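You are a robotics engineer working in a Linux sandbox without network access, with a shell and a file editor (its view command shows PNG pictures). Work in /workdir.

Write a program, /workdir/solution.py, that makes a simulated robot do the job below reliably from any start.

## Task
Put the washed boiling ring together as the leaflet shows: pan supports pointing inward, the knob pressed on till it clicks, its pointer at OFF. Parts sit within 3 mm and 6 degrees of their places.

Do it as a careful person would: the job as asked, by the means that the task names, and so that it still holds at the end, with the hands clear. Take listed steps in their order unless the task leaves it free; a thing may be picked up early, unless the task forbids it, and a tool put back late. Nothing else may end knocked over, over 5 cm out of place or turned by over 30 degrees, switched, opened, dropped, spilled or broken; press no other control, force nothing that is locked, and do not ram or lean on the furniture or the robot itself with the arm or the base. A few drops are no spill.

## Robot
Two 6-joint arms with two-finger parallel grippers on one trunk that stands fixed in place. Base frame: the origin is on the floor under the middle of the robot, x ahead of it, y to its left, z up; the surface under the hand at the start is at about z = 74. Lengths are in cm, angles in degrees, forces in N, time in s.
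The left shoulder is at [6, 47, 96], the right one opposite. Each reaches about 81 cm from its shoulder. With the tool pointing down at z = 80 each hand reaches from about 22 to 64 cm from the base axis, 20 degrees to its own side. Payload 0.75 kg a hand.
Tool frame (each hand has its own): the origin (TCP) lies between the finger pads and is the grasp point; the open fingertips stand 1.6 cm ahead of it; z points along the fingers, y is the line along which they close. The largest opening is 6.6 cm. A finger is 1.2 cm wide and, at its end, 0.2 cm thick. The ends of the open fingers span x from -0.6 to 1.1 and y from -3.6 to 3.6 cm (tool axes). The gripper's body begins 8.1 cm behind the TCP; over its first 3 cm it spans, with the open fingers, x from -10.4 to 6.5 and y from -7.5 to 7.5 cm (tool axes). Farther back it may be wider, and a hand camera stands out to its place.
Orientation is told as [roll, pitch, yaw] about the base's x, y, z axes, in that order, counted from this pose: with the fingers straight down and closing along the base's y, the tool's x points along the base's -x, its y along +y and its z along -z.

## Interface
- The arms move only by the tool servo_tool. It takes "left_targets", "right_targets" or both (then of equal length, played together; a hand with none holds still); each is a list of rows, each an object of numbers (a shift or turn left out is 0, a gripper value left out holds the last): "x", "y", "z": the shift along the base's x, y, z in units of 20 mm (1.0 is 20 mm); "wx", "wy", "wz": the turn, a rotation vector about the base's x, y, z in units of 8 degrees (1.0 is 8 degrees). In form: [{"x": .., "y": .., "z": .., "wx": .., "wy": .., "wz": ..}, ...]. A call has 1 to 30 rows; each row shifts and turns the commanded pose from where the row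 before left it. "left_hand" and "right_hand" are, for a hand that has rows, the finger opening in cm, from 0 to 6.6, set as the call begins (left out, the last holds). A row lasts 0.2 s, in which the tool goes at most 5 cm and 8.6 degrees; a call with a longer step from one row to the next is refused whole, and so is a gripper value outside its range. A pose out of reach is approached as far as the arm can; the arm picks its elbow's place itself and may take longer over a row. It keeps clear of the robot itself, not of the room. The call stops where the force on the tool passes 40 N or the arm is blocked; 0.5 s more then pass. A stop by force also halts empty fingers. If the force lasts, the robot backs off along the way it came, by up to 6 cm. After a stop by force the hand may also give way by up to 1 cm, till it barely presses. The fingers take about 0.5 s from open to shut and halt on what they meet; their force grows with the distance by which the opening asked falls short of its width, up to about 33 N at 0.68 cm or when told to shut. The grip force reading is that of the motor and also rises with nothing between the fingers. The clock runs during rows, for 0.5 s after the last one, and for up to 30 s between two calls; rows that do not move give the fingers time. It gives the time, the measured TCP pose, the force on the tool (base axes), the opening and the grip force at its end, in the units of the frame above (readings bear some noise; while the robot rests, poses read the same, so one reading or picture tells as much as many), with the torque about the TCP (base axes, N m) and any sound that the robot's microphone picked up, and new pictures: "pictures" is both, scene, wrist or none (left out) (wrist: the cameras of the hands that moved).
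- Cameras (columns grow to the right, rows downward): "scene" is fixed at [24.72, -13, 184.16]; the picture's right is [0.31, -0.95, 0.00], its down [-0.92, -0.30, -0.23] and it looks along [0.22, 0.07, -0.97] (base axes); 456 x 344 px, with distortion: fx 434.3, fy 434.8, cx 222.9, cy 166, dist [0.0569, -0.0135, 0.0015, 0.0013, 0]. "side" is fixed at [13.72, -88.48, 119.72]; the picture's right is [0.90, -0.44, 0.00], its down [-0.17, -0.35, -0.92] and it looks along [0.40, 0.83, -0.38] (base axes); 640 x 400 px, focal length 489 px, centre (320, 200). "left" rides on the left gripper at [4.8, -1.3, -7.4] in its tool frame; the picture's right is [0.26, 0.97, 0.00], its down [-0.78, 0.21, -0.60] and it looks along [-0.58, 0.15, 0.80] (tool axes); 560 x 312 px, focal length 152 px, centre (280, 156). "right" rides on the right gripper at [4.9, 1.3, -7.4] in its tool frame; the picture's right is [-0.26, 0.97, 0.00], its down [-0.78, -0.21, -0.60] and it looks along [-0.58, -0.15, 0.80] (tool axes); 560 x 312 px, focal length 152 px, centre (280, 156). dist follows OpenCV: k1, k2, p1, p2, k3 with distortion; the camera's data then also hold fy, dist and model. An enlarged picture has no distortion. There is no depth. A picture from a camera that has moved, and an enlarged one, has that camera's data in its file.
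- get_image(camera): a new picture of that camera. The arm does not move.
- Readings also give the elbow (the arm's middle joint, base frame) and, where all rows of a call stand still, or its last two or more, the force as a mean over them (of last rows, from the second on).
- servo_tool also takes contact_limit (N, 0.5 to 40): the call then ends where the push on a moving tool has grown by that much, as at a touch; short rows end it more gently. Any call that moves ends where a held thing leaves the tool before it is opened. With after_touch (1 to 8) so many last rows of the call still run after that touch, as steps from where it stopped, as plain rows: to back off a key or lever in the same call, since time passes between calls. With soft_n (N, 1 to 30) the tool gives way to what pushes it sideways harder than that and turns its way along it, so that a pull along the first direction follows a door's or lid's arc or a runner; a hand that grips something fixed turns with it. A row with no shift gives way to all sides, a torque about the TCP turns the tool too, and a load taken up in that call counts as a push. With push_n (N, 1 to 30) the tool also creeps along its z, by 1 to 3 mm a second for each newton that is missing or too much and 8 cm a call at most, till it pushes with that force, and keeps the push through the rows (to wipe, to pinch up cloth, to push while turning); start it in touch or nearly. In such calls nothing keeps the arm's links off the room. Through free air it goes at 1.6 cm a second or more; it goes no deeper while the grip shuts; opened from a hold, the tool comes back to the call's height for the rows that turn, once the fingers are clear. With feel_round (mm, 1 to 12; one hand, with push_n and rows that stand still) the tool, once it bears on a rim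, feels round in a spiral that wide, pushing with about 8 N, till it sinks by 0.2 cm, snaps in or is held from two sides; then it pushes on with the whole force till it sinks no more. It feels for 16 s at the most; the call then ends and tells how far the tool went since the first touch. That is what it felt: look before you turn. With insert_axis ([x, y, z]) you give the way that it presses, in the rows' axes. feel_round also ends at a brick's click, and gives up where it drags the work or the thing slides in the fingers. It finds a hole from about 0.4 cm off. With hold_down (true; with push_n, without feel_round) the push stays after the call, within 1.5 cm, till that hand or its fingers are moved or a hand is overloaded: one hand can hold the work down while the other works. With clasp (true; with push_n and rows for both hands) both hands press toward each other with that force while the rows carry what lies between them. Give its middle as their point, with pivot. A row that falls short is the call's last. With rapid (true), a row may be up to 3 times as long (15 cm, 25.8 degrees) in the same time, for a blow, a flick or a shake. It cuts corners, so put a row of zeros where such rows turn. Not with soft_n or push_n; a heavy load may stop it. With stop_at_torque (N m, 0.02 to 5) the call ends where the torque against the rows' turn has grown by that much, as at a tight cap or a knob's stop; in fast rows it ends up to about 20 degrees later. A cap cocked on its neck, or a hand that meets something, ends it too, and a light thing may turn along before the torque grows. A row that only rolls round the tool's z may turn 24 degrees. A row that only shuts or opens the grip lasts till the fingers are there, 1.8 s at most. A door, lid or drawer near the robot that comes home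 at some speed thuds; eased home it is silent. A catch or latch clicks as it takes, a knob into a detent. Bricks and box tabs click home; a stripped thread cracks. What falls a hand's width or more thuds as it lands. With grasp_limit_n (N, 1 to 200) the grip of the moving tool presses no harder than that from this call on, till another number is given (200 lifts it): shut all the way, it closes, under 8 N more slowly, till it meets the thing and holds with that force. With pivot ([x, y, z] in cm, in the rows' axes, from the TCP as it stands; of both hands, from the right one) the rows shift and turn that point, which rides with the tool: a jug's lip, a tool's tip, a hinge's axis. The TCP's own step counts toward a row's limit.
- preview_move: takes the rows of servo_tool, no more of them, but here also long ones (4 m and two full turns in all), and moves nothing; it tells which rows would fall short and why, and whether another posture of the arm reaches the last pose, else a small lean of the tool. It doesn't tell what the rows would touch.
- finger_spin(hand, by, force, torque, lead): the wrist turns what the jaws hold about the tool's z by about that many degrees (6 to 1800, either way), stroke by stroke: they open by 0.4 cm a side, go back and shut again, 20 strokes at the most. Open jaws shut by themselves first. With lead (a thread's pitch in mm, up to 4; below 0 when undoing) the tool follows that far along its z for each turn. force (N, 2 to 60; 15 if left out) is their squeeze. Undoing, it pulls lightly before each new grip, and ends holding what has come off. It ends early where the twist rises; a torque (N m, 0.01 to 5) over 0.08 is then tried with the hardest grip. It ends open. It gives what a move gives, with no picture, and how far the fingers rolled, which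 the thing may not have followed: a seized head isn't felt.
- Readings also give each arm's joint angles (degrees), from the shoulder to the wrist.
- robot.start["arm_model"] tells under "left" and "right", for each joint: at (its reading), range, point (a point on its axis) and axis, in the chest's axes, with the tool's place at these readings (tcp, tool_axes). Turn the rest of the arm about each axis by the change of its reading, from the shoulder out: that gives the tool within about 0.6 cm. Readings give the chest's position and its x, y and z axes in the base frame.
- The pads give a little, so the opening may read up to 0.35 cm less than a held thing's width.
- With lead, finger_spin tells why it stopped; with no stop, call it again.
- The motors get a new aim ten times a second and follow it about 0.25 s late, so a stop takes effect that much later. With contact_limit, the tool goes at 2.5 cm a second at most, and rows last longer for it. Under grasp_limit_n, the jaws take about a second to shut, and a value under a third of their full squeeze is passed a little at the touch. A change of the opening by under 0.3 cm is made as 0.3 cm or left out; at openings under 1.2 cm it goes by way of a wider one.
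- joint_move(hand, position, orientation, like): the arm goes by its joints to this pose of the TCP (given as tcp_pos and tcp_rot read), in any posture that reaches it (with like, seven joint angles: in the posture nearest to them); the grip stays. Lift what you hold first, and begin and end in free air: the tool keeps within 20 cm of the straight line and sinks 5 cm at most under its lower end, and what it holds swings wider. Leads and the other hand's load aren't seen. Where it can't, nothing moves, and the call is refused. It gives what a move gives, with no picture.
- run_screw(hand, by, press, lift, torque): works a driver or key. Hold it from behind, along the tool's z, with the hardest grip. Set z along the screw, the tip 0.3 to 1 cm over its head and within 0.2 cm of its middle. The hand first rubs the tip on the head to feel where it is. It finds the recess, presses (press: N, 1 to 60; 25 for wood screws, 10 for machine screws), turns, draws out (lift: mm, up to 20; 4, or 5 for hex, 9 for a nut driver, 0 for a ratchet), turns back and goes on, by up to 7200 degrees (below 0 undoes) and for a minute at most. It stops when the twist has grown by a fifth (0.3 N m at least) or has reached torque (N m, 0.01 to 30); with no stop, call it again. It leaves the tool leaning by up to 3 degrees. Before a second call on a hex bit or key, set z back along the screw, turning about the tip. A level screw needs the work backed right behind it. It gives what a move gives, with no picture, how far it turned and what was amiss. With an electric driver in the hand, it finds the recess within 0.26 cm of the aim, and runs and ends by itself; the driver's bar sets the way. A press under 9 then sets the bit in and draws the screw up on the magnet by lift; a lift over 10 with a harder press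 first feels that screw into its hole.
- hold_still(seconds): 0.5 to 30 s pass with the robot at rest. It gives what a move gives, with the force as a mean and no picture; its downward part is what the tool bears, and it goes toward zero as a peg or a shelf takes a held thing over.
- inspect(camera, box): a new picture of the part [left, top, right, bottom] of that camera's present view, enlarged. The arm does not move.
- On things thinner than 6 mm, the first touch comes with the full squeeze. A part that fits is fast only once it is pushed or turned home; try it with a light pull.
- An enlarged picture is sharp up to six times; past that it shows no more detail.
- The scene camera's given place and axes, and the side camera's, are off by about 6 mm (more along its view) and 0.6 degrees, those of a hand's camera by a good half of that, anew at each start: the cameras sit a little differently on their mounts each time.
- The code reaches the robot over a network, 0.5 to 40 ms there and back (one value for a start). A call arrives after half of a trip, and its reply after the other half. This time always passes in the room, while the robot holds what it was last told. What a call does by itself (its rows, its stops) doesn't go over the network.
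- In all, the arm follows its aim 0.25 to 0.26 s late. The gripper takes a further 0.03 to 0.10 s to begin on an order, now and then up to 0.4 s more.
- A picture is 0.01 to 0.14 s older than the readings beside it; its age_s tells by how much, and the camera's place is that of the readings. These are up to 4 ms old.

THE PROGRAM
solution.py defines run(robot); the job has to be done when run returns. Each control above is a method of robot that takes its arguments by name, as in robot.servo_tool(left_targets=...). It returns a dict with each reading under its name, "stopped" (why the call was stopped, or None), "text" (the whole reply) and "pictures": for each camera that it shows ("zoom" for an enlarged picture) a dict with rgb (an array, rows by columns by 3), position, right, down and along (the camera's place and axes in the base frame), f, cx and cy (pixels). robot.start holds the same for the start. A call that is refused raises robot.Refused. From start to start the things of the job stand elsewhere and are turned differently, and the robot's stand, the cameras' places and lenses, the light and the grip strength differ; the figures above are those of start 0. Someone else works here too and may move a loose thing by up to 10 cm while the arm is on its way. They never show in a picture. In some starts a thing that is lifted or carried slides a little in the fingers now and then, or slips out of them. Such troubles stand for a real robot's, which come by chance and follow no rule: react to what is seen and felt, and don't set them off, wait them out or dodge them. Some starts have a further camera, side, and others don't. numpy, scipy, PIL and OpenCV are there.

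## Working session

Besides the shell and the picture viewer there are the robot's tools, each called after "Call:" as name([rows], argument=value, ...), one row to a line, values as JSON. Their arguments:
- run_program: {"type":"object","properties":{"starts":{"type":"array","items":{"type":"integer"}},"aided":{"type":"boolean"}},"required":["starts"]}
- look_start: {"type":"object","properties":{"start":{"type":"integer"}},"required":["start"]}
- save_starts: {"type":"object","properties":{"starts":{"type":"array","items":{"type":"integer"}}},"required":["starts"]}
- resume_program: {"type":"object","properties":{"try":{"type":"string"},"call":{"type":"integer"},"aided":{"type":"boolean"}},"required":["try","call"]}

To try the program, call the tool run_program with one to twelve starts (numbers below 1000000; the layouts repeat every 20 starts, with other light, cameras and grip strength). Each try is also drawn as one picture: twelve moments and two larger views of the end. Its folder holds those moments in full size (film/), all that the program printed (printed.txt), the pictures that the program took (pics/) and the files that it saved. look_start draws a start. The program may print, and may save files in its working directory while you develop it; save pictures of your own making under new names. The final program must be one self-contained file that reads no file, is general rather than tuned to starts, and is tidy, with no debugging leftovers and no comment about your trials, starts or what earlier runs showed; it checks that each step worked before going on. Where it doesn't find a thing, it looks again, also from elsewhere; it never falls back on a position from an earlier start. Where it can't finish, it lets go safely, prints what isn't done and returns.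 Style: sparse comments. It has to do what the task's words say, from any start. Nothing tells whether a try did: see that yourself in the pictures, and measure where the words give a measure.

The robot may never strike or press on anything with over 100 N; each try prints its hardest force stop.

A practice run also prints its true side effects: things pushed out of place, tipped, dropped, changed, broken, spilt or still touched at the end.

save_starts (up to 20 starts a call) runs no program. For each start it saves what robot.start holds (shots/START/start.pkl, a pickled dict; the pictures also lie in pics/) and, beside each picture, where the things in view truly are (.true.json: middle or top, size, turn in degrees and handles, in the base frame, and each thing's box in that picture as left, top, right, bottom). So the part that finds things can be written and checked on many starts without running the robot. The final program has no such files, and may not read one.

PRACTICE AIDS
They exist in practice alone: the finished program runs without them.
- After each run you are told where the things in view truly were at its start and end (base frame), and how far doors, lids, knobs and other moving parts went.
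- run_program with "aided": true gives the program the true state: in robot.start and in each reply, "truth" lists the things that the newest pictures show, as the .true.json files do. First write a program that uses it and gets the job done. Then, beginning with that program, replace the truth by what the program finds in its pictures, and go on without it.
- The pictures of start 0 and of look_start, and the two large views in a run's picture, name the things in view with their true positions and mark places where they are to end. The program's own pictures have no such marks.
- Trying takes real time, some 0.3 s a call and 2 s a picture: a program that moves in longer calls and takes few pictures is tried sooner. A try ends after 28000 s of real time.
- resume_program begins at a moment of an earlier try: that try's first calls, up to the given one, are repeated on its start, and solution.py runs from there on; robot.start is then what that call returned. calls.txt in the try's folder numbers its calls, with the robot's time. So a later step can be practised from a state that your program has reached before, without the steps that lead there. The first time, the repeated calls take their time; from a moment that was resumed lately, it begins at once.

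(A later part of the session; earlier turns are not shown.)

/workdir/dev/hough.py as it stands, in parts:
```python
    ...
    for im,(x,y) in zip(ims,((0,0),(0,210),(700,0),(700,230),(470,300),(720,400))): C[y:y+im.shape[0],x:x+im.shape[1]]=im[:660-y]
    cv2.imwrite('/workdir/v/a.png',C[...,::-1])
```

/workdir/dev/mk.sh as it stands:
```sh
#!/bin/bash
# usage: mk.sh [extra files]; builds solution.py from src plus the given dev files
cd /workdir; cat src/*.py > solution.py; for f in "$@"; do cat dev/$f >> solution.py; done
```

Call:
run_program(starts=[206,207,208,209,210,211,212])

```text
start 206: the program ran to its end; ended at 1045 s after 689 calls; force stops 0; side effects: none; picture: runs/047_start206/film.png
truly, at the start (base frame, cm): boiling ring body middle [48.3, 2.1, 78.5], turned -87.0 degrees; pan support middle [28.3, -32.2, 78.1], turned -84.0 degrees; pan support middle [43.0, -30.6, 78.1], turned -76.0 degrees; pan support middle [51.6, -33.0, 78.1], turned -90.0 degrees; pan support middle [66.8, -23.5, 78.1], turned -104.0 degrees; drip dish middle [37.1, 27.3, 74.9], turned -95.0 degrees; burner head middle [58.0, 23.9, 76.5], turned -93.0 degrees; large flame crown middle [33.9, -21.0, 75.1], turned -89.0 degrees; burner cover ring middle [55.3, -19.1, 74.4], turned -87.0 degrees; small flame crown middle [62.4, 38.5, 75.7], turned -124.0 degrees; burner cap middle [68.0, 29.3, 74.8], turned 11.0 degrees; gas knob middle [44.3, -17.4, 75.1], turned -112.0 degrees
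truly, at the end (base frame, cm): boiling ring body middle [48.3, 2.1, 78.5], turned -87.0 degrees; pan support middle [43.0, 8.9, 85.1], turned 139.0 degrees; pan support middle [57.1, 9.6, 85.1], turned 49.0 degrees; pan support middle [43.6, -5.1, 85.1], turned -132.0 degrees; pan support middle [57.7, -4.5, 85.1], turned -41.0 degrees; drip dish middle [50.3, 2.2, 81.9], turned -10.0 degrees; burner head middle [50.3, 2.1, 83.9], turned -110.0 degrees; large flame crown middle [50.2, 2.1, 84.9], turned 6.0 degrees; burner cover ring middle [50.3, 2.1, 85.8], turned -11.0 degrees; small flame crown middle [50.3, 2.0, 85.5], turned 158.0 degrees; burner cap middle [50.2, 2.0, 87.4], turned -16.0 degrees; gas knob middle [34.6, 1.4, 82.1], turned -89.0 degrees
Looking again: the left arm stopped: stopped in row 4 (left hand): the held thing left the tool; the commanded pose is now the measured one.
The boiling ring is put together.

start 207: the program ran to its end; ended at 1118 s after 783 calls; force stops 0; side effects: none; picture: runs/047_start207/film.png
truly, at the start (base frame, cm): boiling ring body middle [46.5, 11.5, 78.5], turned -90.0 degrees; pan support middle [28.1, -13.5, 78.1], turned -84.0 degrees; pan support middle [36.2, -22.4, 78.1], turned -51.0 degrees; pan support middle [48.2, -22.4, 78.1], turned -108.0 degrees; pan support middle [62.1, -21.0, 78.1], turned -92.0 degrees; drip dish middle [36.1, 48.4, 74.9], turned -138.0 degrees; burner head middle [59.1, 32.9, 76.5], turned -171.0 degrees; large flame crown middle [35.7, -9.8, 75.1], turned -90.0 degrees; burner cover ring middle [56.9, -9.4, 74.4], turned -94.0 degrees; small flame crown middle [54.1, 45.4, 75.7], turned -106.0 degrees; burner cap middle [67.6, 47.4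, 74.8], turned 110.0 degrees; gas knob middle [44.5, -5.9, 75.1], turned 177.0 degrees
truly, at the end (base frame, cm): boiling ring body middle [46.5, 11.5, 78.5], turned -90.0 degrees; pan support middle [55.5, 4.4, 85.1], turned -45.0 degrees; pan support middle [41.5, 4.4, 85.1], turned -135.0 degrees; pan support middle [55.5, 18.5, 85.1], turned 45.0 degrees; pan support middle [41.4, 18.5, 85.1], turned 135.0 degrees; drip dish middle [48.5, 11.4, 81.9], turned -134.0 degrees; burner head middle [48.4, 11.6, 83.9], turned 158.0 degrees; large flame crown middle [48.4, 11.5, 84.9], turned 20.0 degrees; burner cover ring middle [48.4, 11.6, 85.8], turned -26.0 degrees; small flame crown middle [48.5, 11.6, 85.5], turned -146.0 degrees; burner cap middle [48.6, 11.6, 87.4], turned 70.0 degrees; gas knob middle [32.8, 11.5, 82.1], turned -90.0 degrees
The boiling ring is put together.

start 208: the program ran to its end; ended at 1163 s after 746 calls; force stops 0; side effects: none; picture: runs/047_start208/film.png
truly, at the start (base frame, cm): boiling ring body middle [44.3, 1.1, 78.5], turned -86.0 degrees; pan support middle [34.5, -32.7, 78.1], turned -83.0 degrees; pan support middle [40.1, -32.3, 78.1], turned -80.0 degrees; pan support middle [51.9, -31.9, 78.1], turned -90.0 degrees; pan support middle [62.5, -31.6, 78.1], turned -75.0 degrees; drip dish middle [40.1, 29.8, 74.9], turned 0.0 degrees; burner head middle [56.9, 26.0, 76.5], turned -113.0 degrees; large flame crown middle [33.6, -20.0, 75.1], turned -88.0 degrees; burner cover ring middle [56.5, -20.0, 74.4], turned -90.0 degrees; small flame crown middle [72.5, 30.0, 75.7], turned -93.0 degrees; burner cap middle [63.0, 39.4, 74.8], turned -29.0 degrees; gas knob middle [45.5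, -22.3, 75.1], turned -52.0 degrees
truly, at the end (base frame, cm): boiling ring body middle [44.3, 1.1, 78.5], turned -86.0 degrees; pan support middle [39.7, -6.3, 85.1], turned -131.0 degrees; pan support middle [52.9, 8.7, 85.1], turned 49.0 degrees; pan support middle [53.7, -5.5, 85.1], turned -41.0 degrees; pan support middle [38.8, 7.8, 85.1], turned 139.0 degrees; drip dish middle [46.4, 1.1, 81.9], turned 47.0 degrees; burner head middle [46.4, 1.2, 83.9], turned -160.0 degrees; large flame crown middle [46.5, 1.3, 84.9], turned -26.0 degrees; burner cover ring middle [46.4, 1.3, 85.8], turned -54.0 degrees; small flame crown middle [46.4, 1.2, 85.5], turned -109.0 degrees; burner cap middle [46.5, 1.1, 87.4], turned -46.0 degrees; gas knob middle [30.6, 0.2, 82.1], turned -88.0 degrees
The boiling ring is put together.

start 209: the program ran to its end; ended at 1402 s after 880 calls; force stops 0; side effects: none; picture: runs/047_start209/film.png
truly, at the start (base frame, cm): boiling ring body middle [48.9, 11.4, 78.5], turned -94.0 degrees; pan support middle [33.3, -21.7, 78.1], turned -84.0 degrees; pan support middle [43.7, -21.1, 78.1], turned -80.0 degrees; pan support middle [50.4, -21.4, 78.1], turned -104.0 degrees; pan support middle [65.2, -19.8, 78.1], turned -98.0 degrees; drip dish middle [34.4, 44.1, 74.9], turned 170.0 degrees; burner head middle [53.9, 33.2, 76.5], turned -4.0 degrees; large flame crown middle [35.7, -9.8, 75.1], turned -90.0 degrees; burner cover ring middle [56.5, -10.0, 74.4], turned -90.0 degrees; small flame crown middle [54.3, 45.0, 75.7], turned -150.0 degrees; burner cap middle [68.3, 48.1, 74.8], turned -33.0 degrees; gas knob middle [45.2, -10.9, 75.1], turned -75.0 degrees
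truly, at the end (base frame, cm): boiling ring body middle [48.9, 11.4, 78.5], turned -94.0 degrees; pan support middle [58.5, 17.7, 85.1], turned 42.0 degrees; pan support middle [43.4, 4.8, 85.1], turned -140.0 degrees; pan support middle [57.5, 3.7, 85.1], turned -49.0 degrees; pan support middle [44.4, 18.8, 85.1], turned 131.0 degrees; drip dish middle [51.1, 11.2, 81.9], turned 63.0 degrees; burner head middle [50.9, 11.2, 83.9], turned -18.0 degrees; large flame crown middle [50.9, 11.2, 84.9], turned -32.0 degrees; burner cover ring middle [50.9, 11.1, 85.8], turned -71.0 degrees; small flame crown middle [50.9, 11.3, 85.5], turned 159.0 degrees; burner cap middle [50.9, 11.3, 87.4], turned -67.0 degrees; gas knob middle [35.2, 12.4, 82.1], turned -93.0 degrees
Looking again: the cover ring is not where it was.
Looking again: the pan support does not sit in its seat.
The boiling ring is put together.

start 210: the program ran to its end; ended at 1764 s after 1026 calls; force stops 0; side effects: none; picture: runs/047_start210/film.png
truly, at the start (base frame, cm): boiling ring body middle [47.1, 6.4, 78.5], turned -88.0 degrees; pan support middle [34.3, -25.9, 78.1], turned -99.0 degrees; pan support middle [41.1, -26.6, 78.1], turned -72.0 degrees; pan support middle [49.0, -26.4, 78.1], turned -74.0 degrees; pan support middle [57.5, -26.0, 78.1], turned -119.0 degrees; drip dish middle [38.1, 33.9, 74.9], turned -4.0 degrees; burner head middle [55.6, 27.1, 76.5], turned -91.0 degrees; large flame crown middle [35.7, -14.8, 75.1], turned -90.0 degrees; burner cover ring middle [59.1, -14.8, 74.4], turned -92.0 degrees; small flame crown middle [54.8, 39.3, 75.7], turned 125.0 degrees; burner cap middle [63.8, 39.0, 74.8], turned 4.0 degrees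; gas knob middle [47.1, -18.0, 75.1], turned -100.0 degrees
truly, at the end (base frame, cm): boiling ring body middle [47.1, 6.4, 78.5], turned -88.0 degrees; pan support middle [34.3, -25.9, 78.1], turned -99.0 degrees; pan support middle [41.1, -26.6, 78.1], turned -72.0 degrees; pan support middle [49.0, -26.4, 78.1], turned -74.0 degrees; pan support middle [57.5, -26.0, 78.1], turned -119.0 degrees; drip dish middle [49.2, 6.5, 81.9], turned 34.0 degrees; burner head middle [49.1, 6.5, 83.9], turned -83.0 degrees; large flame crown middle [48.8, 7.0, 85.9], turned 17.0 degrees; burner cover ring middle [49.1, 6.5, 84.3], turned 11.0 degrees; small flame crown middle [54.8, 39.3, 75.7], turned 125.0 degrees; burner cap middle [63.8, 39.0, 74.8], turned 4.0 degrees; gas knob middle [47.1, -18.0, 75.1], turned -100.0 degrees
Looking again: the left arm stopped: stopped in row 10 (left hand): the held thing left the tool; the commanded pose is now the measured one.
Looking again: the cover ring is not where it was put.
Looking again: the cover ring does not sit in its seat.
Looking again: the cover ring is not in the hand as it was.
Looking again: no grip brings the cover ring to its seat.
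Looking again: the left arm stopped: stopped in row 9 (left hand): the held thing left the tool; the commanded pose is now the measured one.
Looking again: the cover ring does not sit in its seat.
Looking again: the cover ring is not to be seen.
Not put on: cover ring, small flame crown, burner cap, pan support, pan support, pan support, pan support, knob

start 211: the program ran to its end; ended at 1197 s after 822 calls; force stops 0; side effects: none; picture: runs/047_start211/film.png
truly, at the start (base frame, cm): boiling ring body middle [46.3, 11.1, 78.5], turned -94.0 degrees; pan support middle [30.2, -20.4, 78.1], turned -101.0 degrees; pan support middle [36.5, -20.7, 78.1], turned -84.0 degrees; pan support middle [48.1, -21.7, 78.1], turned -78.0 degrees; pan support middle [65.2, -11.0, 78.1], turned -107.0 degrees; drip dish middle [38.4, 38.1, 74.9], turned 175.0 degrees; burner head middle [54.8, 33.3, 76.5], turned -93.0 degrees; large flame crown middle [35.7, -9.8, 75.1], turned -90.0 degrees; burner cover ring middle [56.5, -10.0, 74.4], turned -90.0 degrees; small flame crown middle [66.1, 36.3, 75.7], turned 162.0 degrees; burner cap middle [65.6, 48.4, 74.8], turned -27.0 degrees; gas knob middle [46.1, -11.6, 75.1], turned -70.0 degrees
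truly, at the end (base frame, cm): boiling ring body middle [46.3, 11.1, 78.5], turned -94.0 degrees; pan support middle [54.9, 3.5, 85.1], turned -49.0 degrees; pan support middle [40.9, 4.4, 85.1], turned -139.0 degrees; pan support middle [55.7, 17.7, 85.1], turned 41.0 degrees; pan support middle [41.6, 18.5, 85.1], turned 132.0 degrees; drip dish middle [48.4, 11.0, 81.9], turned -153.0 degrees; burner head middle [48.3, 10.9, 83.9], turned -117.0 degrees; large flame crown middle [48.3, 10.8, 84.9], turned -22.0 degrees; burner cover ring middle [48.3, 10.8, 85.8], turned -62.0 degrees; small flame crown middle [48.2, 10.9, 85.5], turned 129.0 degrees; burner cap middle [48.2, 11.0, 87.4], turned -70.0 degrees; gas knob middle [32.6, 12.0, 82.1], turned -93.0 degrees
The boiling ring is put together.

start 212: the program ran to its end; ended at 1282 s after 823 calls; force stops 2, the hardest at 40 N; side effects: none; picture: runs/047_start212/film.png
truly, at the start (base frame, cm): boiling ring body middle [46.5, 21.5, 78.5], turned -90.0 degrees; pan support middle [30.5, -12.0, 78.1], turned -91.0 degrees; pan support middle [34.7, -12.5, 78.1], turned -92.0 degrees; pan support middle [45.8, -12.1, 78.1], turned -100.0 degrees; pan support middle [70.2, -6.9, 78.1], turned -84.0 degrees; drip dish middle [38.4, 54.9, 74.9], turned -89.0 degrees; burner head middle [55.3, 43.3, 76.5], turned -102.0 degrees; large flame crown middle [32.4, 1.0, 75.1], turned -93.0 degrees; burner cover ring middle [60.9, -2.6, 74.4], turned -87.0 degrees; small flame crown middle [40.5, 40.6, 75.7], turned 45.0 degrees; burner cap middle [67.9, 52.9, 74.8], turned -110.0 degrees; gas knob middle [48.5, 2.0, 75.1], turned -116.0 degrees
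truly, at the end (base frame, cm): boiling ring body middle [46.5, 21.5, 78.5], turned -90.0 degrees; pan support middle [55.6, 14.5, 85.1], turned -45.0 degrees; pan support middle [55.5, 28.5, 85.1], turned 45.0 degrees; pan support middle [41.4, 28.5, 85.1], turned 135.0 degrees; pan support middle [41.5, 14.5, 85.1], turned -136.0 degrees; drip dish middle [48.5, 21.5, 81.9], turned -97.0 degrees; burner head middle [48.4, 21.6, 83.9], turned -133.0 degrees; large flame crown middle [48.4, 21.6, 84.9], turned -84.0 degrees; burner cover ring middle [48.4, 21.6, 85.8], turned -114.0 degrees; small flame crown middle [48.4, 21.6, 85.5], turned 94.0 degrees; burner cap middle [48.3, 21.6, 87.4], turned -160.0 degrees; gas knob middle [32.8, 21.5, 82.1], turned -90.0 degrees
Looking again: the right arm stopped: stopped in row 24 (right hand): the force on the tool passed its limit at 40 N (the readings are from after the stop); the commanded pose is now the measured one.
Looking again: the right arm stopped: stopped in row 9 (right hand): the force on the tool passed its limit at 40 N (the readings are from after the stop); the commanded pose is now the measured one.
The boiling ring is put together.
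```

View /workdir/runs/047_start210/film.png

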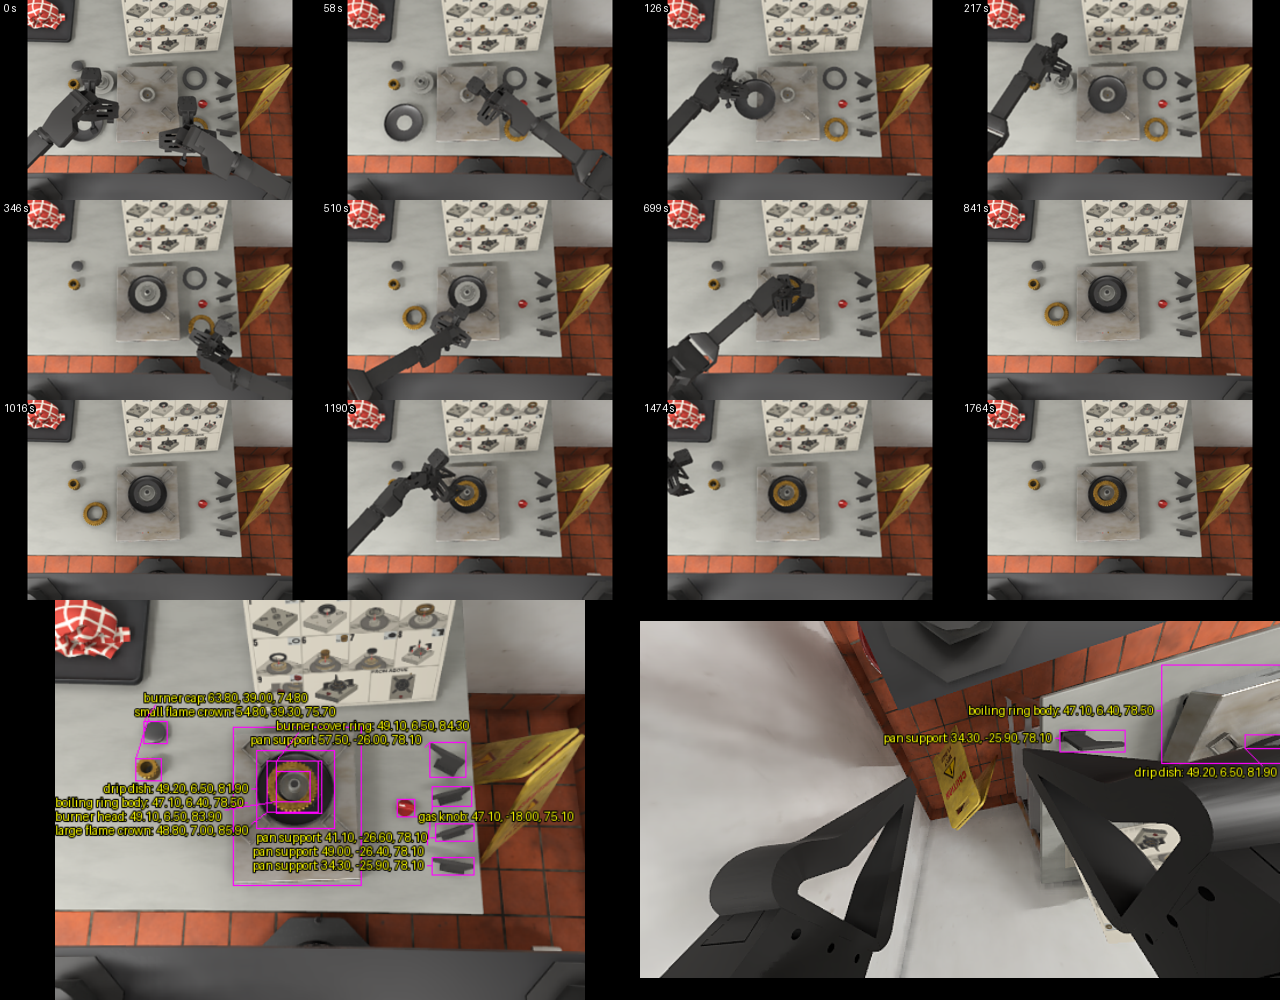

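```bash
cd /workdir; grep -v 'get_image$\|inspect$\|servo_tool$\|hold_still$' runs/047_start210/calls.txt | cut -c1-200 | head -20; echo; grep -v 'get_image$\|inspect$\|servo_tool$\|hold_still$' runs/047_start212/calls.txt | cut -c1-200| head; ls runs/047_start210/pics | wc -l; ls runs/047_start210/pics | head -8; cat dev/rec.py dev/truth.py | head -70; cd dev; ./mk.sh rec.py truth.py dbg.py
```

```text
878
000_left.json
000_left.png
000_right.json
000_right.png
000_scene.json
000_scene.png
000_side.json
000_side.png

import pickle as _pk, time as _tm
np.set_printoptions(precision=2,suppress=True,linewidth=170)
class Recorder:
    """records all calls"""
    def __init__(s,robot):
        s.robot=robot; s.start=robot.start; s.Refused=robot.Refused; s.last=dict(robot.start); s.tag=''; s.log=[('start','',{},robot.start)]; s.notes=[]
    def __getattr__(s,name):
        def f(**k):
            r=getattr(s.robot,name)(**k); s.last.pop('heard',None); s.last.update({a:b for a,b in r.items() if a!='pictures'})
            P={c:dict(p,rgb=None,file=len(s.log)) for c,p in r.get('pictures',{}).items()}
            for c,p in r.get('pictures',{}).items(): P[c]['jpg']=cv2.imencode('.png',p['rgb'])[1]
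            s.log.append((name,s.tag,k,dict(s.last,pictures=P))); return r
        return f
    def dump(s): _pk.dump(s.log,open('log.pkl','wb')); _pk.dump(s.notes,open('notes.pkl','wb'))
NAMES={k.name:k for k in STACK+[SUPPORT,KNOB,BODY]}; NAMES.update({'burner cover ring':RING,'gas knob':KNOB,'boiling ring body':BODY})
def true_parts(truth):
    out=[]
    for t in truth:
        k=NAMES.get(t['name']); c=t['centre']
        if k is BODY: out.insert(0,Part(k,pose([c[0],c[1],t['foot_top_z'][0]+7],yaw=t['yaw']+90)@pose([2,0,0])))
        elif k: out.append(Part(k,pose([c[0],c[1],t['foot_top_z'][0]],yaw=t['yaw']+180)@pose([-1.75*(k is SUPPORT),0,0])))
        if k: (out[0] if k is BODY else out[-1]).t=t
    return out
```

Call:
run_program(starts=[210,212], aided=true)

```text
start 210: the program ran to its end; ended at 1066 s after 682 calls; force stops 0; side effects: none; picture: runs/048_start210/film.png
truly, at the start (base frame, cm): boiling ring body middle [47.1, 6.4, 78.5], turned -88.0 degrees; pan support middle [34.3, -25.9, 78.1], turned -99.0 degrees; pan support middle [41.1, -26.6, 78.1], turned -72.0 degrees; pan support middle [49.0, -26.4, 78.1], turned -74.0 degrees; pan support middle [57.5, -26.0, 78.1], turned -119.0 degrees; drip dish middle [38.1, 33.9, 74.9], turned -4.0 degrees; burner head middle [55.6, 27.1, 76.5], turned -91.0 degrees; large flame crown middle [35.7, -14.8, 75.1], turned -90.0 degrees; burner cover ring middle [59.1, -14.8, 74.4], turned -92.0 degrees; small flame crown middle [54.8, 39.3, 75.7], turned 125.0 degrees; burner cap middle [63.8, 39.0, 74.8], turned 4.0 degrees; gas knob middle [47.1, -18.0, 75.1], turned -100.0 degrees
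truly, at the end (base frame, cm): boiling ring body middle [47.1, 6.4, 78.5], turned -88.0 degrees; pan support middle [56.4, -0.2, 85.1], turned -44.0 degrees; pan support middle [41.8, 13.3, 85.1], turned 137.0 degrees; pan support middle [56.0, 13.8, 85.1], turned 47.0 degrees; pan support middle [42.4, -0.9, 85.1], turned -133.0 degrees; drip dish middle [49.2, 6.5, 81.9], turned 36.0 degrees; burner head middle [49.1, 6.5, 83.9], turned -100.0 degrees; large flame crown middle [49.0, 6.6, 84.9], turned -33.0 degrees; burner cover ring middle [48.9, 6.6, 85.8], turned -58.0 degrees; small flame crown middle [49.1, 6.5, 85.5], turned 87.0 degrees; burner cap middle [49.1, 6.4, 87.4], turned -24.0 degrees; gas knob middle [33.4, 5.9, 82.1], turned -88.0 degrees
The boiling ring is put together.
 cpu 174

start 212: the program ran to its end; ended at 1084 s after 729 calls; force stops 0; side effects: none; picture: runs/048_start212/film.png
truly, at the start (base frame, cm): boiling ring body middle [46.5, 21.5, 78.5], turned -90.0 degrees; pan support middle [30.5, -12.0, 78.1], turned -91.0 degrees; pan support middle [34.7, -12.5, 78.1], turned -92.0 degrees; pan support middle [45.8, -12.1, 78.1], turned -100.0 degrees; pan support middle [70.2, -6.9, 78.1], turned -84.0 degrees; drip dish middle [38.4, 54.9, 74.9], turned -89.0 degrees; burner head middle [55.3, 43.3, 76.5], turned -102.0 degrees; large flame crown middle [32.4, 1.0, 75.1], turned -93.0 degrees; burner cover ring middle [60.9, -2.6, 74.4], turned -87.0 degrees; small flame crown middle [40.5, 40.6, 75.7], turned 45.0 degrees; burner cap middle [67.9, 52.9, 74.8], turned -110.0 degrees; gas knob middle [48.5, 2.0, 75.1], turned -116.0 degrees
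truly, at the end (base frame, cm): boiling ring body middle [46.5, 21.5, 78.5], turned -90.0 degrees; pan support middle [55.6, 14.5, 85.1], turned -44.0 degrees; pan support middle [55.5, 28.5, 85.1], turned 45.0 degrees; pan support middle [41.5, 14.5, 85.1], turned -135.0 degrees; pan support middle [41.5, 28.6, 85.1], turned 135.0 degrees; drip dish middle [48.6, 21.5, 81.9], turned -98.0 degrees; burner head middle [48.5, 21.5, 83.9], turned -133.0 degrees; large flame crown middle [48.4, 21.5, 84.9], turned -102.0 degrees; burner cover ring middle [48.4, 21.5, 85.8], turned -113.0 degrees; small flame crown middle [48.5, 21.6, 85.5], turned 105.0 degrees; burner cap middle [48.4, 21.6, 87.4], turned -150.0 degrees; gas knob middle [32.8, 21.5, 82.1], turned -89.0 degrees
The boiling ring is put together.
 cpu 184
```

```bash
cd /workdir; awk '$2>340 && $2<480' runs/047_start210/calls.txt | awk '{printf "%s:%s:%s ",$1,$2,substr($4,1,4)}'; echo; ls runs/047_start210/pics | grep png | sed -n 60,130p | tr '\n' ' '; echo; cat runs/047_start210/pics/$(ls runs/047_start210/pics | grep json | sed -n 100p); grep 'TAKE\|CHECK\|LAY' runs/048_start210/dbg.txt | cut -c1-170 | head -12
```

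```text
189:340.6:serv 190:341.7:hold 191:341.7:get_ 192:341.7:insp 193:345.9:serv 194:352.5:serv 195:357.1:serv 196:358.1:hold 197:358.2:get_ 198:358.2:insp 199:360.2:serv 200:361.2:hold 201:361.2:get_ 202:361.3:insp 203:363.0:serv 204:364.1:hold 205:364.1:get_ 206:364.1:insp 207:366.3:serv 208:367.2:serv 209:368.2:hold 210:368.2:get_ 211:368.3:insp 212:369.7:serv 213:371.2:serv 214:372.7:serv 215:374.3:serv 216:376.6:serv 217:377.6:hold 218:377.7:get_ 219:377.7:insp 220:384.3:serv 221:388.7:serv 222:390.4:serv 223:391.4:hold 224:391.4:get_ 225:391.5:insp 226:393.1:serv 227:395.2:serv 228:396.2:hold 229:396.2:get_ 230:396.3:insp 231:398.1:serv 232:399.8:serv 233:401.0:serv 234:402.1:serv 235:403.6:serv 236:406.2:serv 237:407.2:hold 238:407.2:get_ 239:407.2:insp 240:411.5:serv 241:418.0:serv 242:420.8:serv 243:421.8:hold 244:421.8:get_ 245:421.9:insp 246:423.9:serv 247:424.9:hold 248:425.0:get_ 249:425.0:insp 250:426.9:serv 251:427.9:hold 252:428.0:get_ 253:428.0:insp 254:429.9:serv 255:431.1:serv 256:432.6:serv 257:433.6:hold 258:433.6:get_ 259:433.7:insp 260:435.5:serv 261:438.6:serv 262:440.8:serv 263:442.7:serv 264:445.1:serv 265:446.1:hold 266:446.1:get_ 267:446.2:insp 268:449.4:serv 269:455.9:serv 270:456.6:serv 271:456.7:get_ 272:456.9:insp 273:457.0:insp 274:457.2:insp 275:457.4:insp 276:457.6:insp 277:457.7:insp 278:477.3:serv 279:478.3:hold 280:478.3:get_ 281:478.4:insp 
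1046_zoom.png 104_left.png 1050_right.png 1051_zoom.png 1055_right.png 1056_zoom.png 1059_right.png 105_zoom.png 1060_zoom.png 1065_right.png 1066_zoom.png 1070_right.png 1071_zoom.png 1075_right.png 1076_zoom.png 1081_right.png 1082_zoom.png 109_left.png 110_zoom.png 114_left.png 115_zoom.png 127_scene.png 128_zoom.png 129_zoom.png 130_zoom.png 131_zoom.png 132_zoom.png 133_zoom.png 137_left.png 138_zoom.png 141_left.png 142_zoom.png 146_left.png 147_zoom.png 151_left.png 152_zoom.png 156_left.png 157_zoom.png 168_left.png 169_zoom.png 175_left.png 176_zoom.png 179_left.png 180_zoom.png 183_left.png 184_zoom.png 190_left.png 191_zoom.png 198_left.png 199_zoom.png 207_right.png 208_zoom.png 212_right.png 213_zoom.png 220_right.png 221_zoom.png 227_right.png 228_zoom.png 231_right.png 232_zoom.png 235_right.png 236_zoom.png 241_right.png 242_zoom.png 249_right.png 250_zoom.png 256_right.png 257_zoom.png 261_right.png 262_zoom.png 270_right.png 
{"position": [43.5, 10.44, 96.39], "right": [0.5395, 0.8376, -0.0864], "down": [0.5699, -0.2877, 0.7697], "along": [0.6198, -0.4646, -0.6325], "f": 152.1, "cx": 280.0, "cy": 156.0, "age_s": 0.022}TAKE drip dish left lean 0 w 0.3 cost 0.1 at [37.72 34.16 73.95] tilt 0.5 yaw -0.0 #41 t=88
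   CHECK drip dish OK #88 m=0.85 n=280 q=0.68/0.68 d[0.0 0.1 -0.0 -0.2 0.2 0.0] [0.03 0.08 -0.01] tilt 0.3 yaw -0.0  TRUE c[0.10 0.03 0.90] err[-0.07 0.06 -0.01] tilt 0
TAKE burner head left lean -14 w 2.6 cost 0.1 at [55.50 27.51 73.96] tilt 0.5 yaw -0.0 #88 t=153
   CHECK burner head OK #133 m=0.90 n=717 q=0.73/0.73 d[0.0 0.0 0.0 -0.1 0.2 -0.0] [0.03 0.01 0.42] tilt 0.2 yaw -50.0  TRUE c[0.10 -0.07 2.90] err[-0.06 0.07 0.02] tilt 
TAKE large flame crown right lean -35 w 1.8 cost 3.5 at [35.50 -14.72 74.02] tilt 0.5 yaw 0.0 #135 t=222
   CHECK large flame crown OK #181 m=0.75 n=566 q=0.52/0.52 d[-0.1 0.1 0.0 0.1 -0.3 0.0] [0.13 -0.07 2.81] tilt 0.3 yaw -160.0  TRUE c[0.20 -0.08 3.90] err[-0.06 0.01 0.0
TAKE cover ring right lean -28 w 1.7 cost 2.5 at [59.12 -14.64 73.96] tilt 0.1 yaw 0.0 #181 t=284
   CHECK cover ring OK #226 m=0.89 n=381 q=0.66/0.66 d[0.0 0.3 0.1 0.1 0.2 0.0] [-0.24 0.11 4.51] tilt 0.3 yaw 70.0  TRUE c[-0.19 0.14 4.90] err[-0.04 -0.03 0.04] tilt 0
TAKE small flame crown left lean -14 w 4.6 cost 0.4 at [54.58 39.77 73.78] tilt 0.0 yaw 0.0 #228 t=355
   CHECK small flame crown OK #280 m=0.77 n=327 q=0.63/0.63 d[-0.1 -0.0 0.0 -0.1 0.3 0.0] [-0.05 0.04 2.84] tilt 0.3 yaw -50.0  TRUE c[0.00 0.03 4.50] err[-0.04 0.00 0.04
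TAKE burner cap left lean -14 w 5.0 cost 0.3 at [63.61 39.45 73.81] tilt 0.0 yaw -0.0 #280 t=420
   CHECK burner cap OK #330 m=0.97 n=212 q=0.84/0.84 d[0.0 -0.1 0.0 -0.0 0.2 0.0] [-0.03 -0.06 5.54] tilt 0.2 yaw -40.0  TRUE c[-0.00 -0.07 6.40] err[-0.02 0.01 -0.01] ti
```

```bash
cd /workdir; cat > dev/mont.py <<'E'
# usage: mont.py run a b [kinds]; montage of the program's pictures numbered a..b
import sys,glob,os,cv2,numpy as np
kinds=sys.argv[4].split(',') if len(sys.argv)>4 else ['left','right','scene']
fs=sorted((int(os.path.basename(f).split('_')[0]),f) for f in glob.glob(f'/workdir/runs/{sys.argv[1]}/pics/*.png'))
fs=[(n,f) for n,f in fs if int(sys.argv[2])<=n<=int(sys.argv[3]) and f.split('_')[-1][:-4] in kinds]
ims=[cv2.putText(cv2.resize(cv2.imread(f),(420,234)),os.path.basename(f)[:-4],(3,14),0,.5,(0,255,255),1) for n,f in fs][:24]
ims+=[0*ims[0]]*(-len(ims)%4)
cv2.imwrite('/workdir/v/a.png',np.vstack([np.hstack(ims[i:i+4]) for i in range(0,len(ims),4)]))
E
python dev/mont.py 047_start210 200 320
```

```text
(no output)
```

View /workdir/v/a.png

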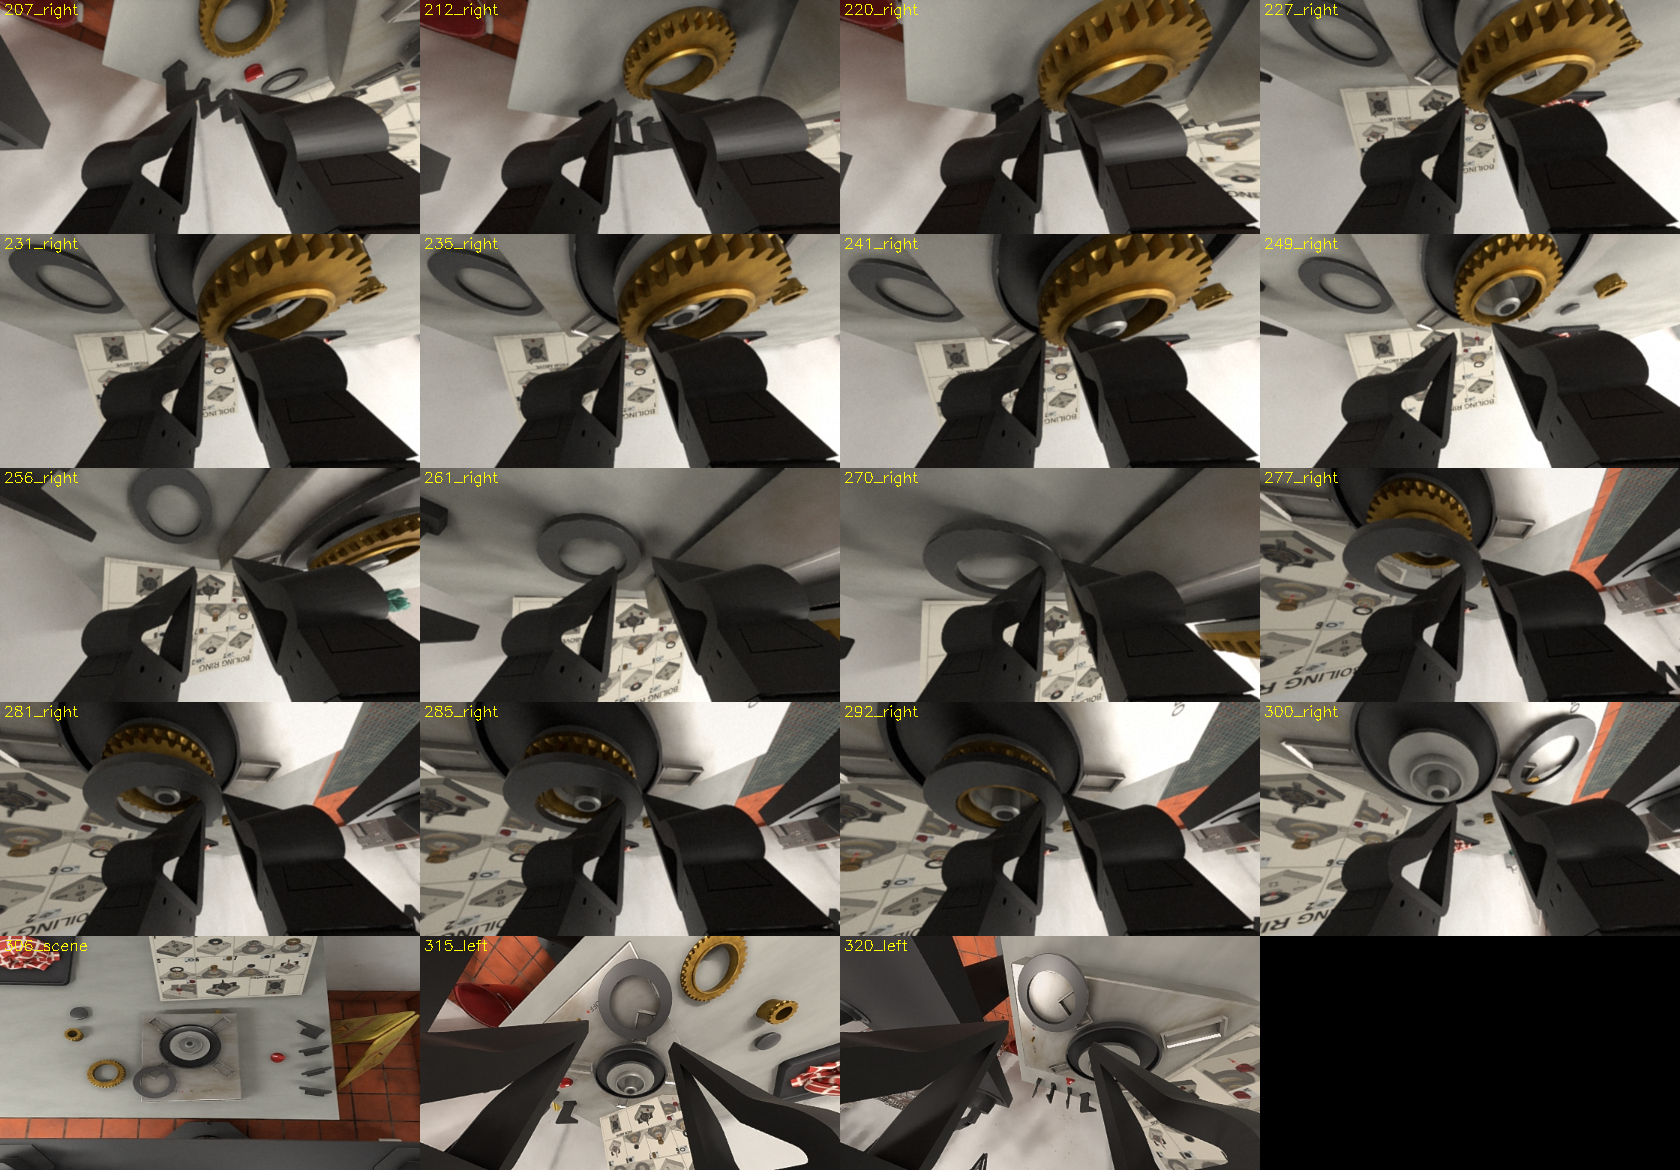

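```bash
cd /workdir; cat > solution.py <<'E'
def show(r):
    print({k:r[k] for k in ('time','right_tcp_pos','right_tcp_rot','right_force','right_wrist_torque','right_finger_gap','right_grip_force','stopped','heard') if k in r})
    print([(t['name'][:12],t['centre'],t['tilt']) for t in r.get('truth',[]) if t['name'] in ('large flame crown','burner cover ring','burner head')])
def run(robot):
    r=robot.start; show(r); g=r['right_finger_gap']
    for gap in (g+.35,g+.9,3.28):
        r=robot.servo_tool(right_targets=[{}]*4,right_hand=gap,pictures='wrist'); show(r)
E
python dev/mont.py 047_start210 282 301 zoom,right
```

```text
(no output)
```

Call:
resume_program(try="047_start210", call=260, aided=true)

```text
start 210: the program ran to its end; ended at 443 s after 3 calls; force stops 0; side effects: none; picture: runs/049_start210/film.png
truly, at the start (base frame, cm): boiling ring body middle [47.1, 6.4, 78.5], turned -88.0 degrees; pan support middle [34.3, -25.9, 78.1], turned -99.0 degrees; pan support middle [41.1, -26.6, 78.1], turned -72.0 degrees; pan support middle [49.0, -26.4, 78.1], turned -74.0 degrees; pan support middle [57.5, -26.0, 78.1], turned -119.0 degrees; drip dish middle [38.1, 33.9, 74.9], turned -4.0 degrees; burner head middle [55.6, 27.1, 76.5], turned -91.0 degrees; large flame crown middle [35.7, -14.8, 75.1], turned -90.0 degrees; burner cover ring middle [59.1, -14.8, 74.4], turned -92.0 degrees; small flame crown middle [54.8, 39.3, 75.7], turned 125.0 degrees; burner cap middle [63.8, 39.0, 74.8], turned 4.0 degrees; gas knob middle [47.1, -18.0, 75.1], turned -100.0 degrees
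truly, at the end (base frame, cm): boiling ring body middle [47.1, 6.4, 78.5], turned -88.0 degrees; pan support middle [34.3, -25.9, 78.1], turned -99.0 degrees; pan support middle [41.1, -26.6, 78.1], turned -72.0 degrees; pan support middle [49.0, -26.4, 78.1], turned -74.0 degrees; pan support middle [57.5, -26.0, 78.1], turned -119.0 degrees; drip dish middle [49.2, 6.5, 81.9], turned 34.0 degrees; burner head middle [49.1, 6.5, 83.9], turned -83.0 degrees; large flame crown middle [40.3, 29.6, 75.1], turned -61.0 degrees; burner cover ring middle [36.4, 15.3, 82.0], turned 68.0 degrees; small flame crown middle [54.8, 39.3, 75.7], turned 125.0 degrees; burner cap middle [63.8, 39.0, 74.8], turned 4.0 degrees; gas knob middle [47.1, -18.0, 75.1], turned -100.0 degrees; boiling ring leaflet middle [81.0, -4.3, 87.3], turned -85.0 degrees
{'time': 435.5, 'right_tcp_pos': [44.69, 7.51, 87.71], 'right_tcp_rot': [2.6, -27.0, 68.9], 'right_force': [5.1, 8.9, 7.0], 'right_wrist_torque': [-0.19, 0.21, -0.08], 'right_finger_gap': 1.62, 'right_grip_force': 32.5, 'stopped': None}
[('burner head', [49.2, 6.5, 83.9], 0), ('large flame ', [49.3, 6.5, 84.9], 0), ('burner cover', [49.2, 6.6, 85.9], 0)]
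{'time': 438.7, 'right_tcp_pos': [44.94, 7.5, 88.48], 'right_tcp_rot': [2.5, -28.1, 68.6], 'right_force': [7.6, 11.2, 1.0], 'right_wrist_torque': [-0.16, 0.06, 0.0], 'right_finger_gap': 2.0, 'right_grip_force': 0.0, 'stopped': None}
[('burner head', [49.1, 6.5, 83.9], 0), ('large flame ', [40.3, 29.6, 75.1], 0), ('burner cover', [36.4, 15.3, 82.0], 6)]
{'time': 441.1, 'right_tcp_pos': [44.95, 7.51, 88.47], 'right_tcp_rot': [2.5, -28.1, 68.6], 'right_force': [4.4, 5.4, 1.5], 'right_wrist_torque': [-0.14, 0.06, 0.03], 'right_finger_gap': 2.51, 'right_grip_force': 0.0, 'stopped': None}
[('burner head', [49.1, 6.5, 83.9], 0), ('large flame ', [40.3, 29.6, 75.1], 0), ('burner cover', [36.4, 15.3, 82.0], 6)]
{'time': 442.8, 'right_tcp_pos': [44.95, 7.51, 88.46], 'right_tcp_rot': [2.5, -28.1, 68.6], 'right_force': [3.4, 5.5, 1.3], 'right_wrist_torque': [-0.16, 0.07, 0.03], 'right_finger_gap': 3.29, 'right_grip_force': 0.1, 'stopped': None}
[('burner head', [49.1, 6.5, 83.9], 0), ('large flame ', [40.3, 29.6, 75.1], 0), ('burner cover', [36.4, 15.3, 82.0], 6)]
```

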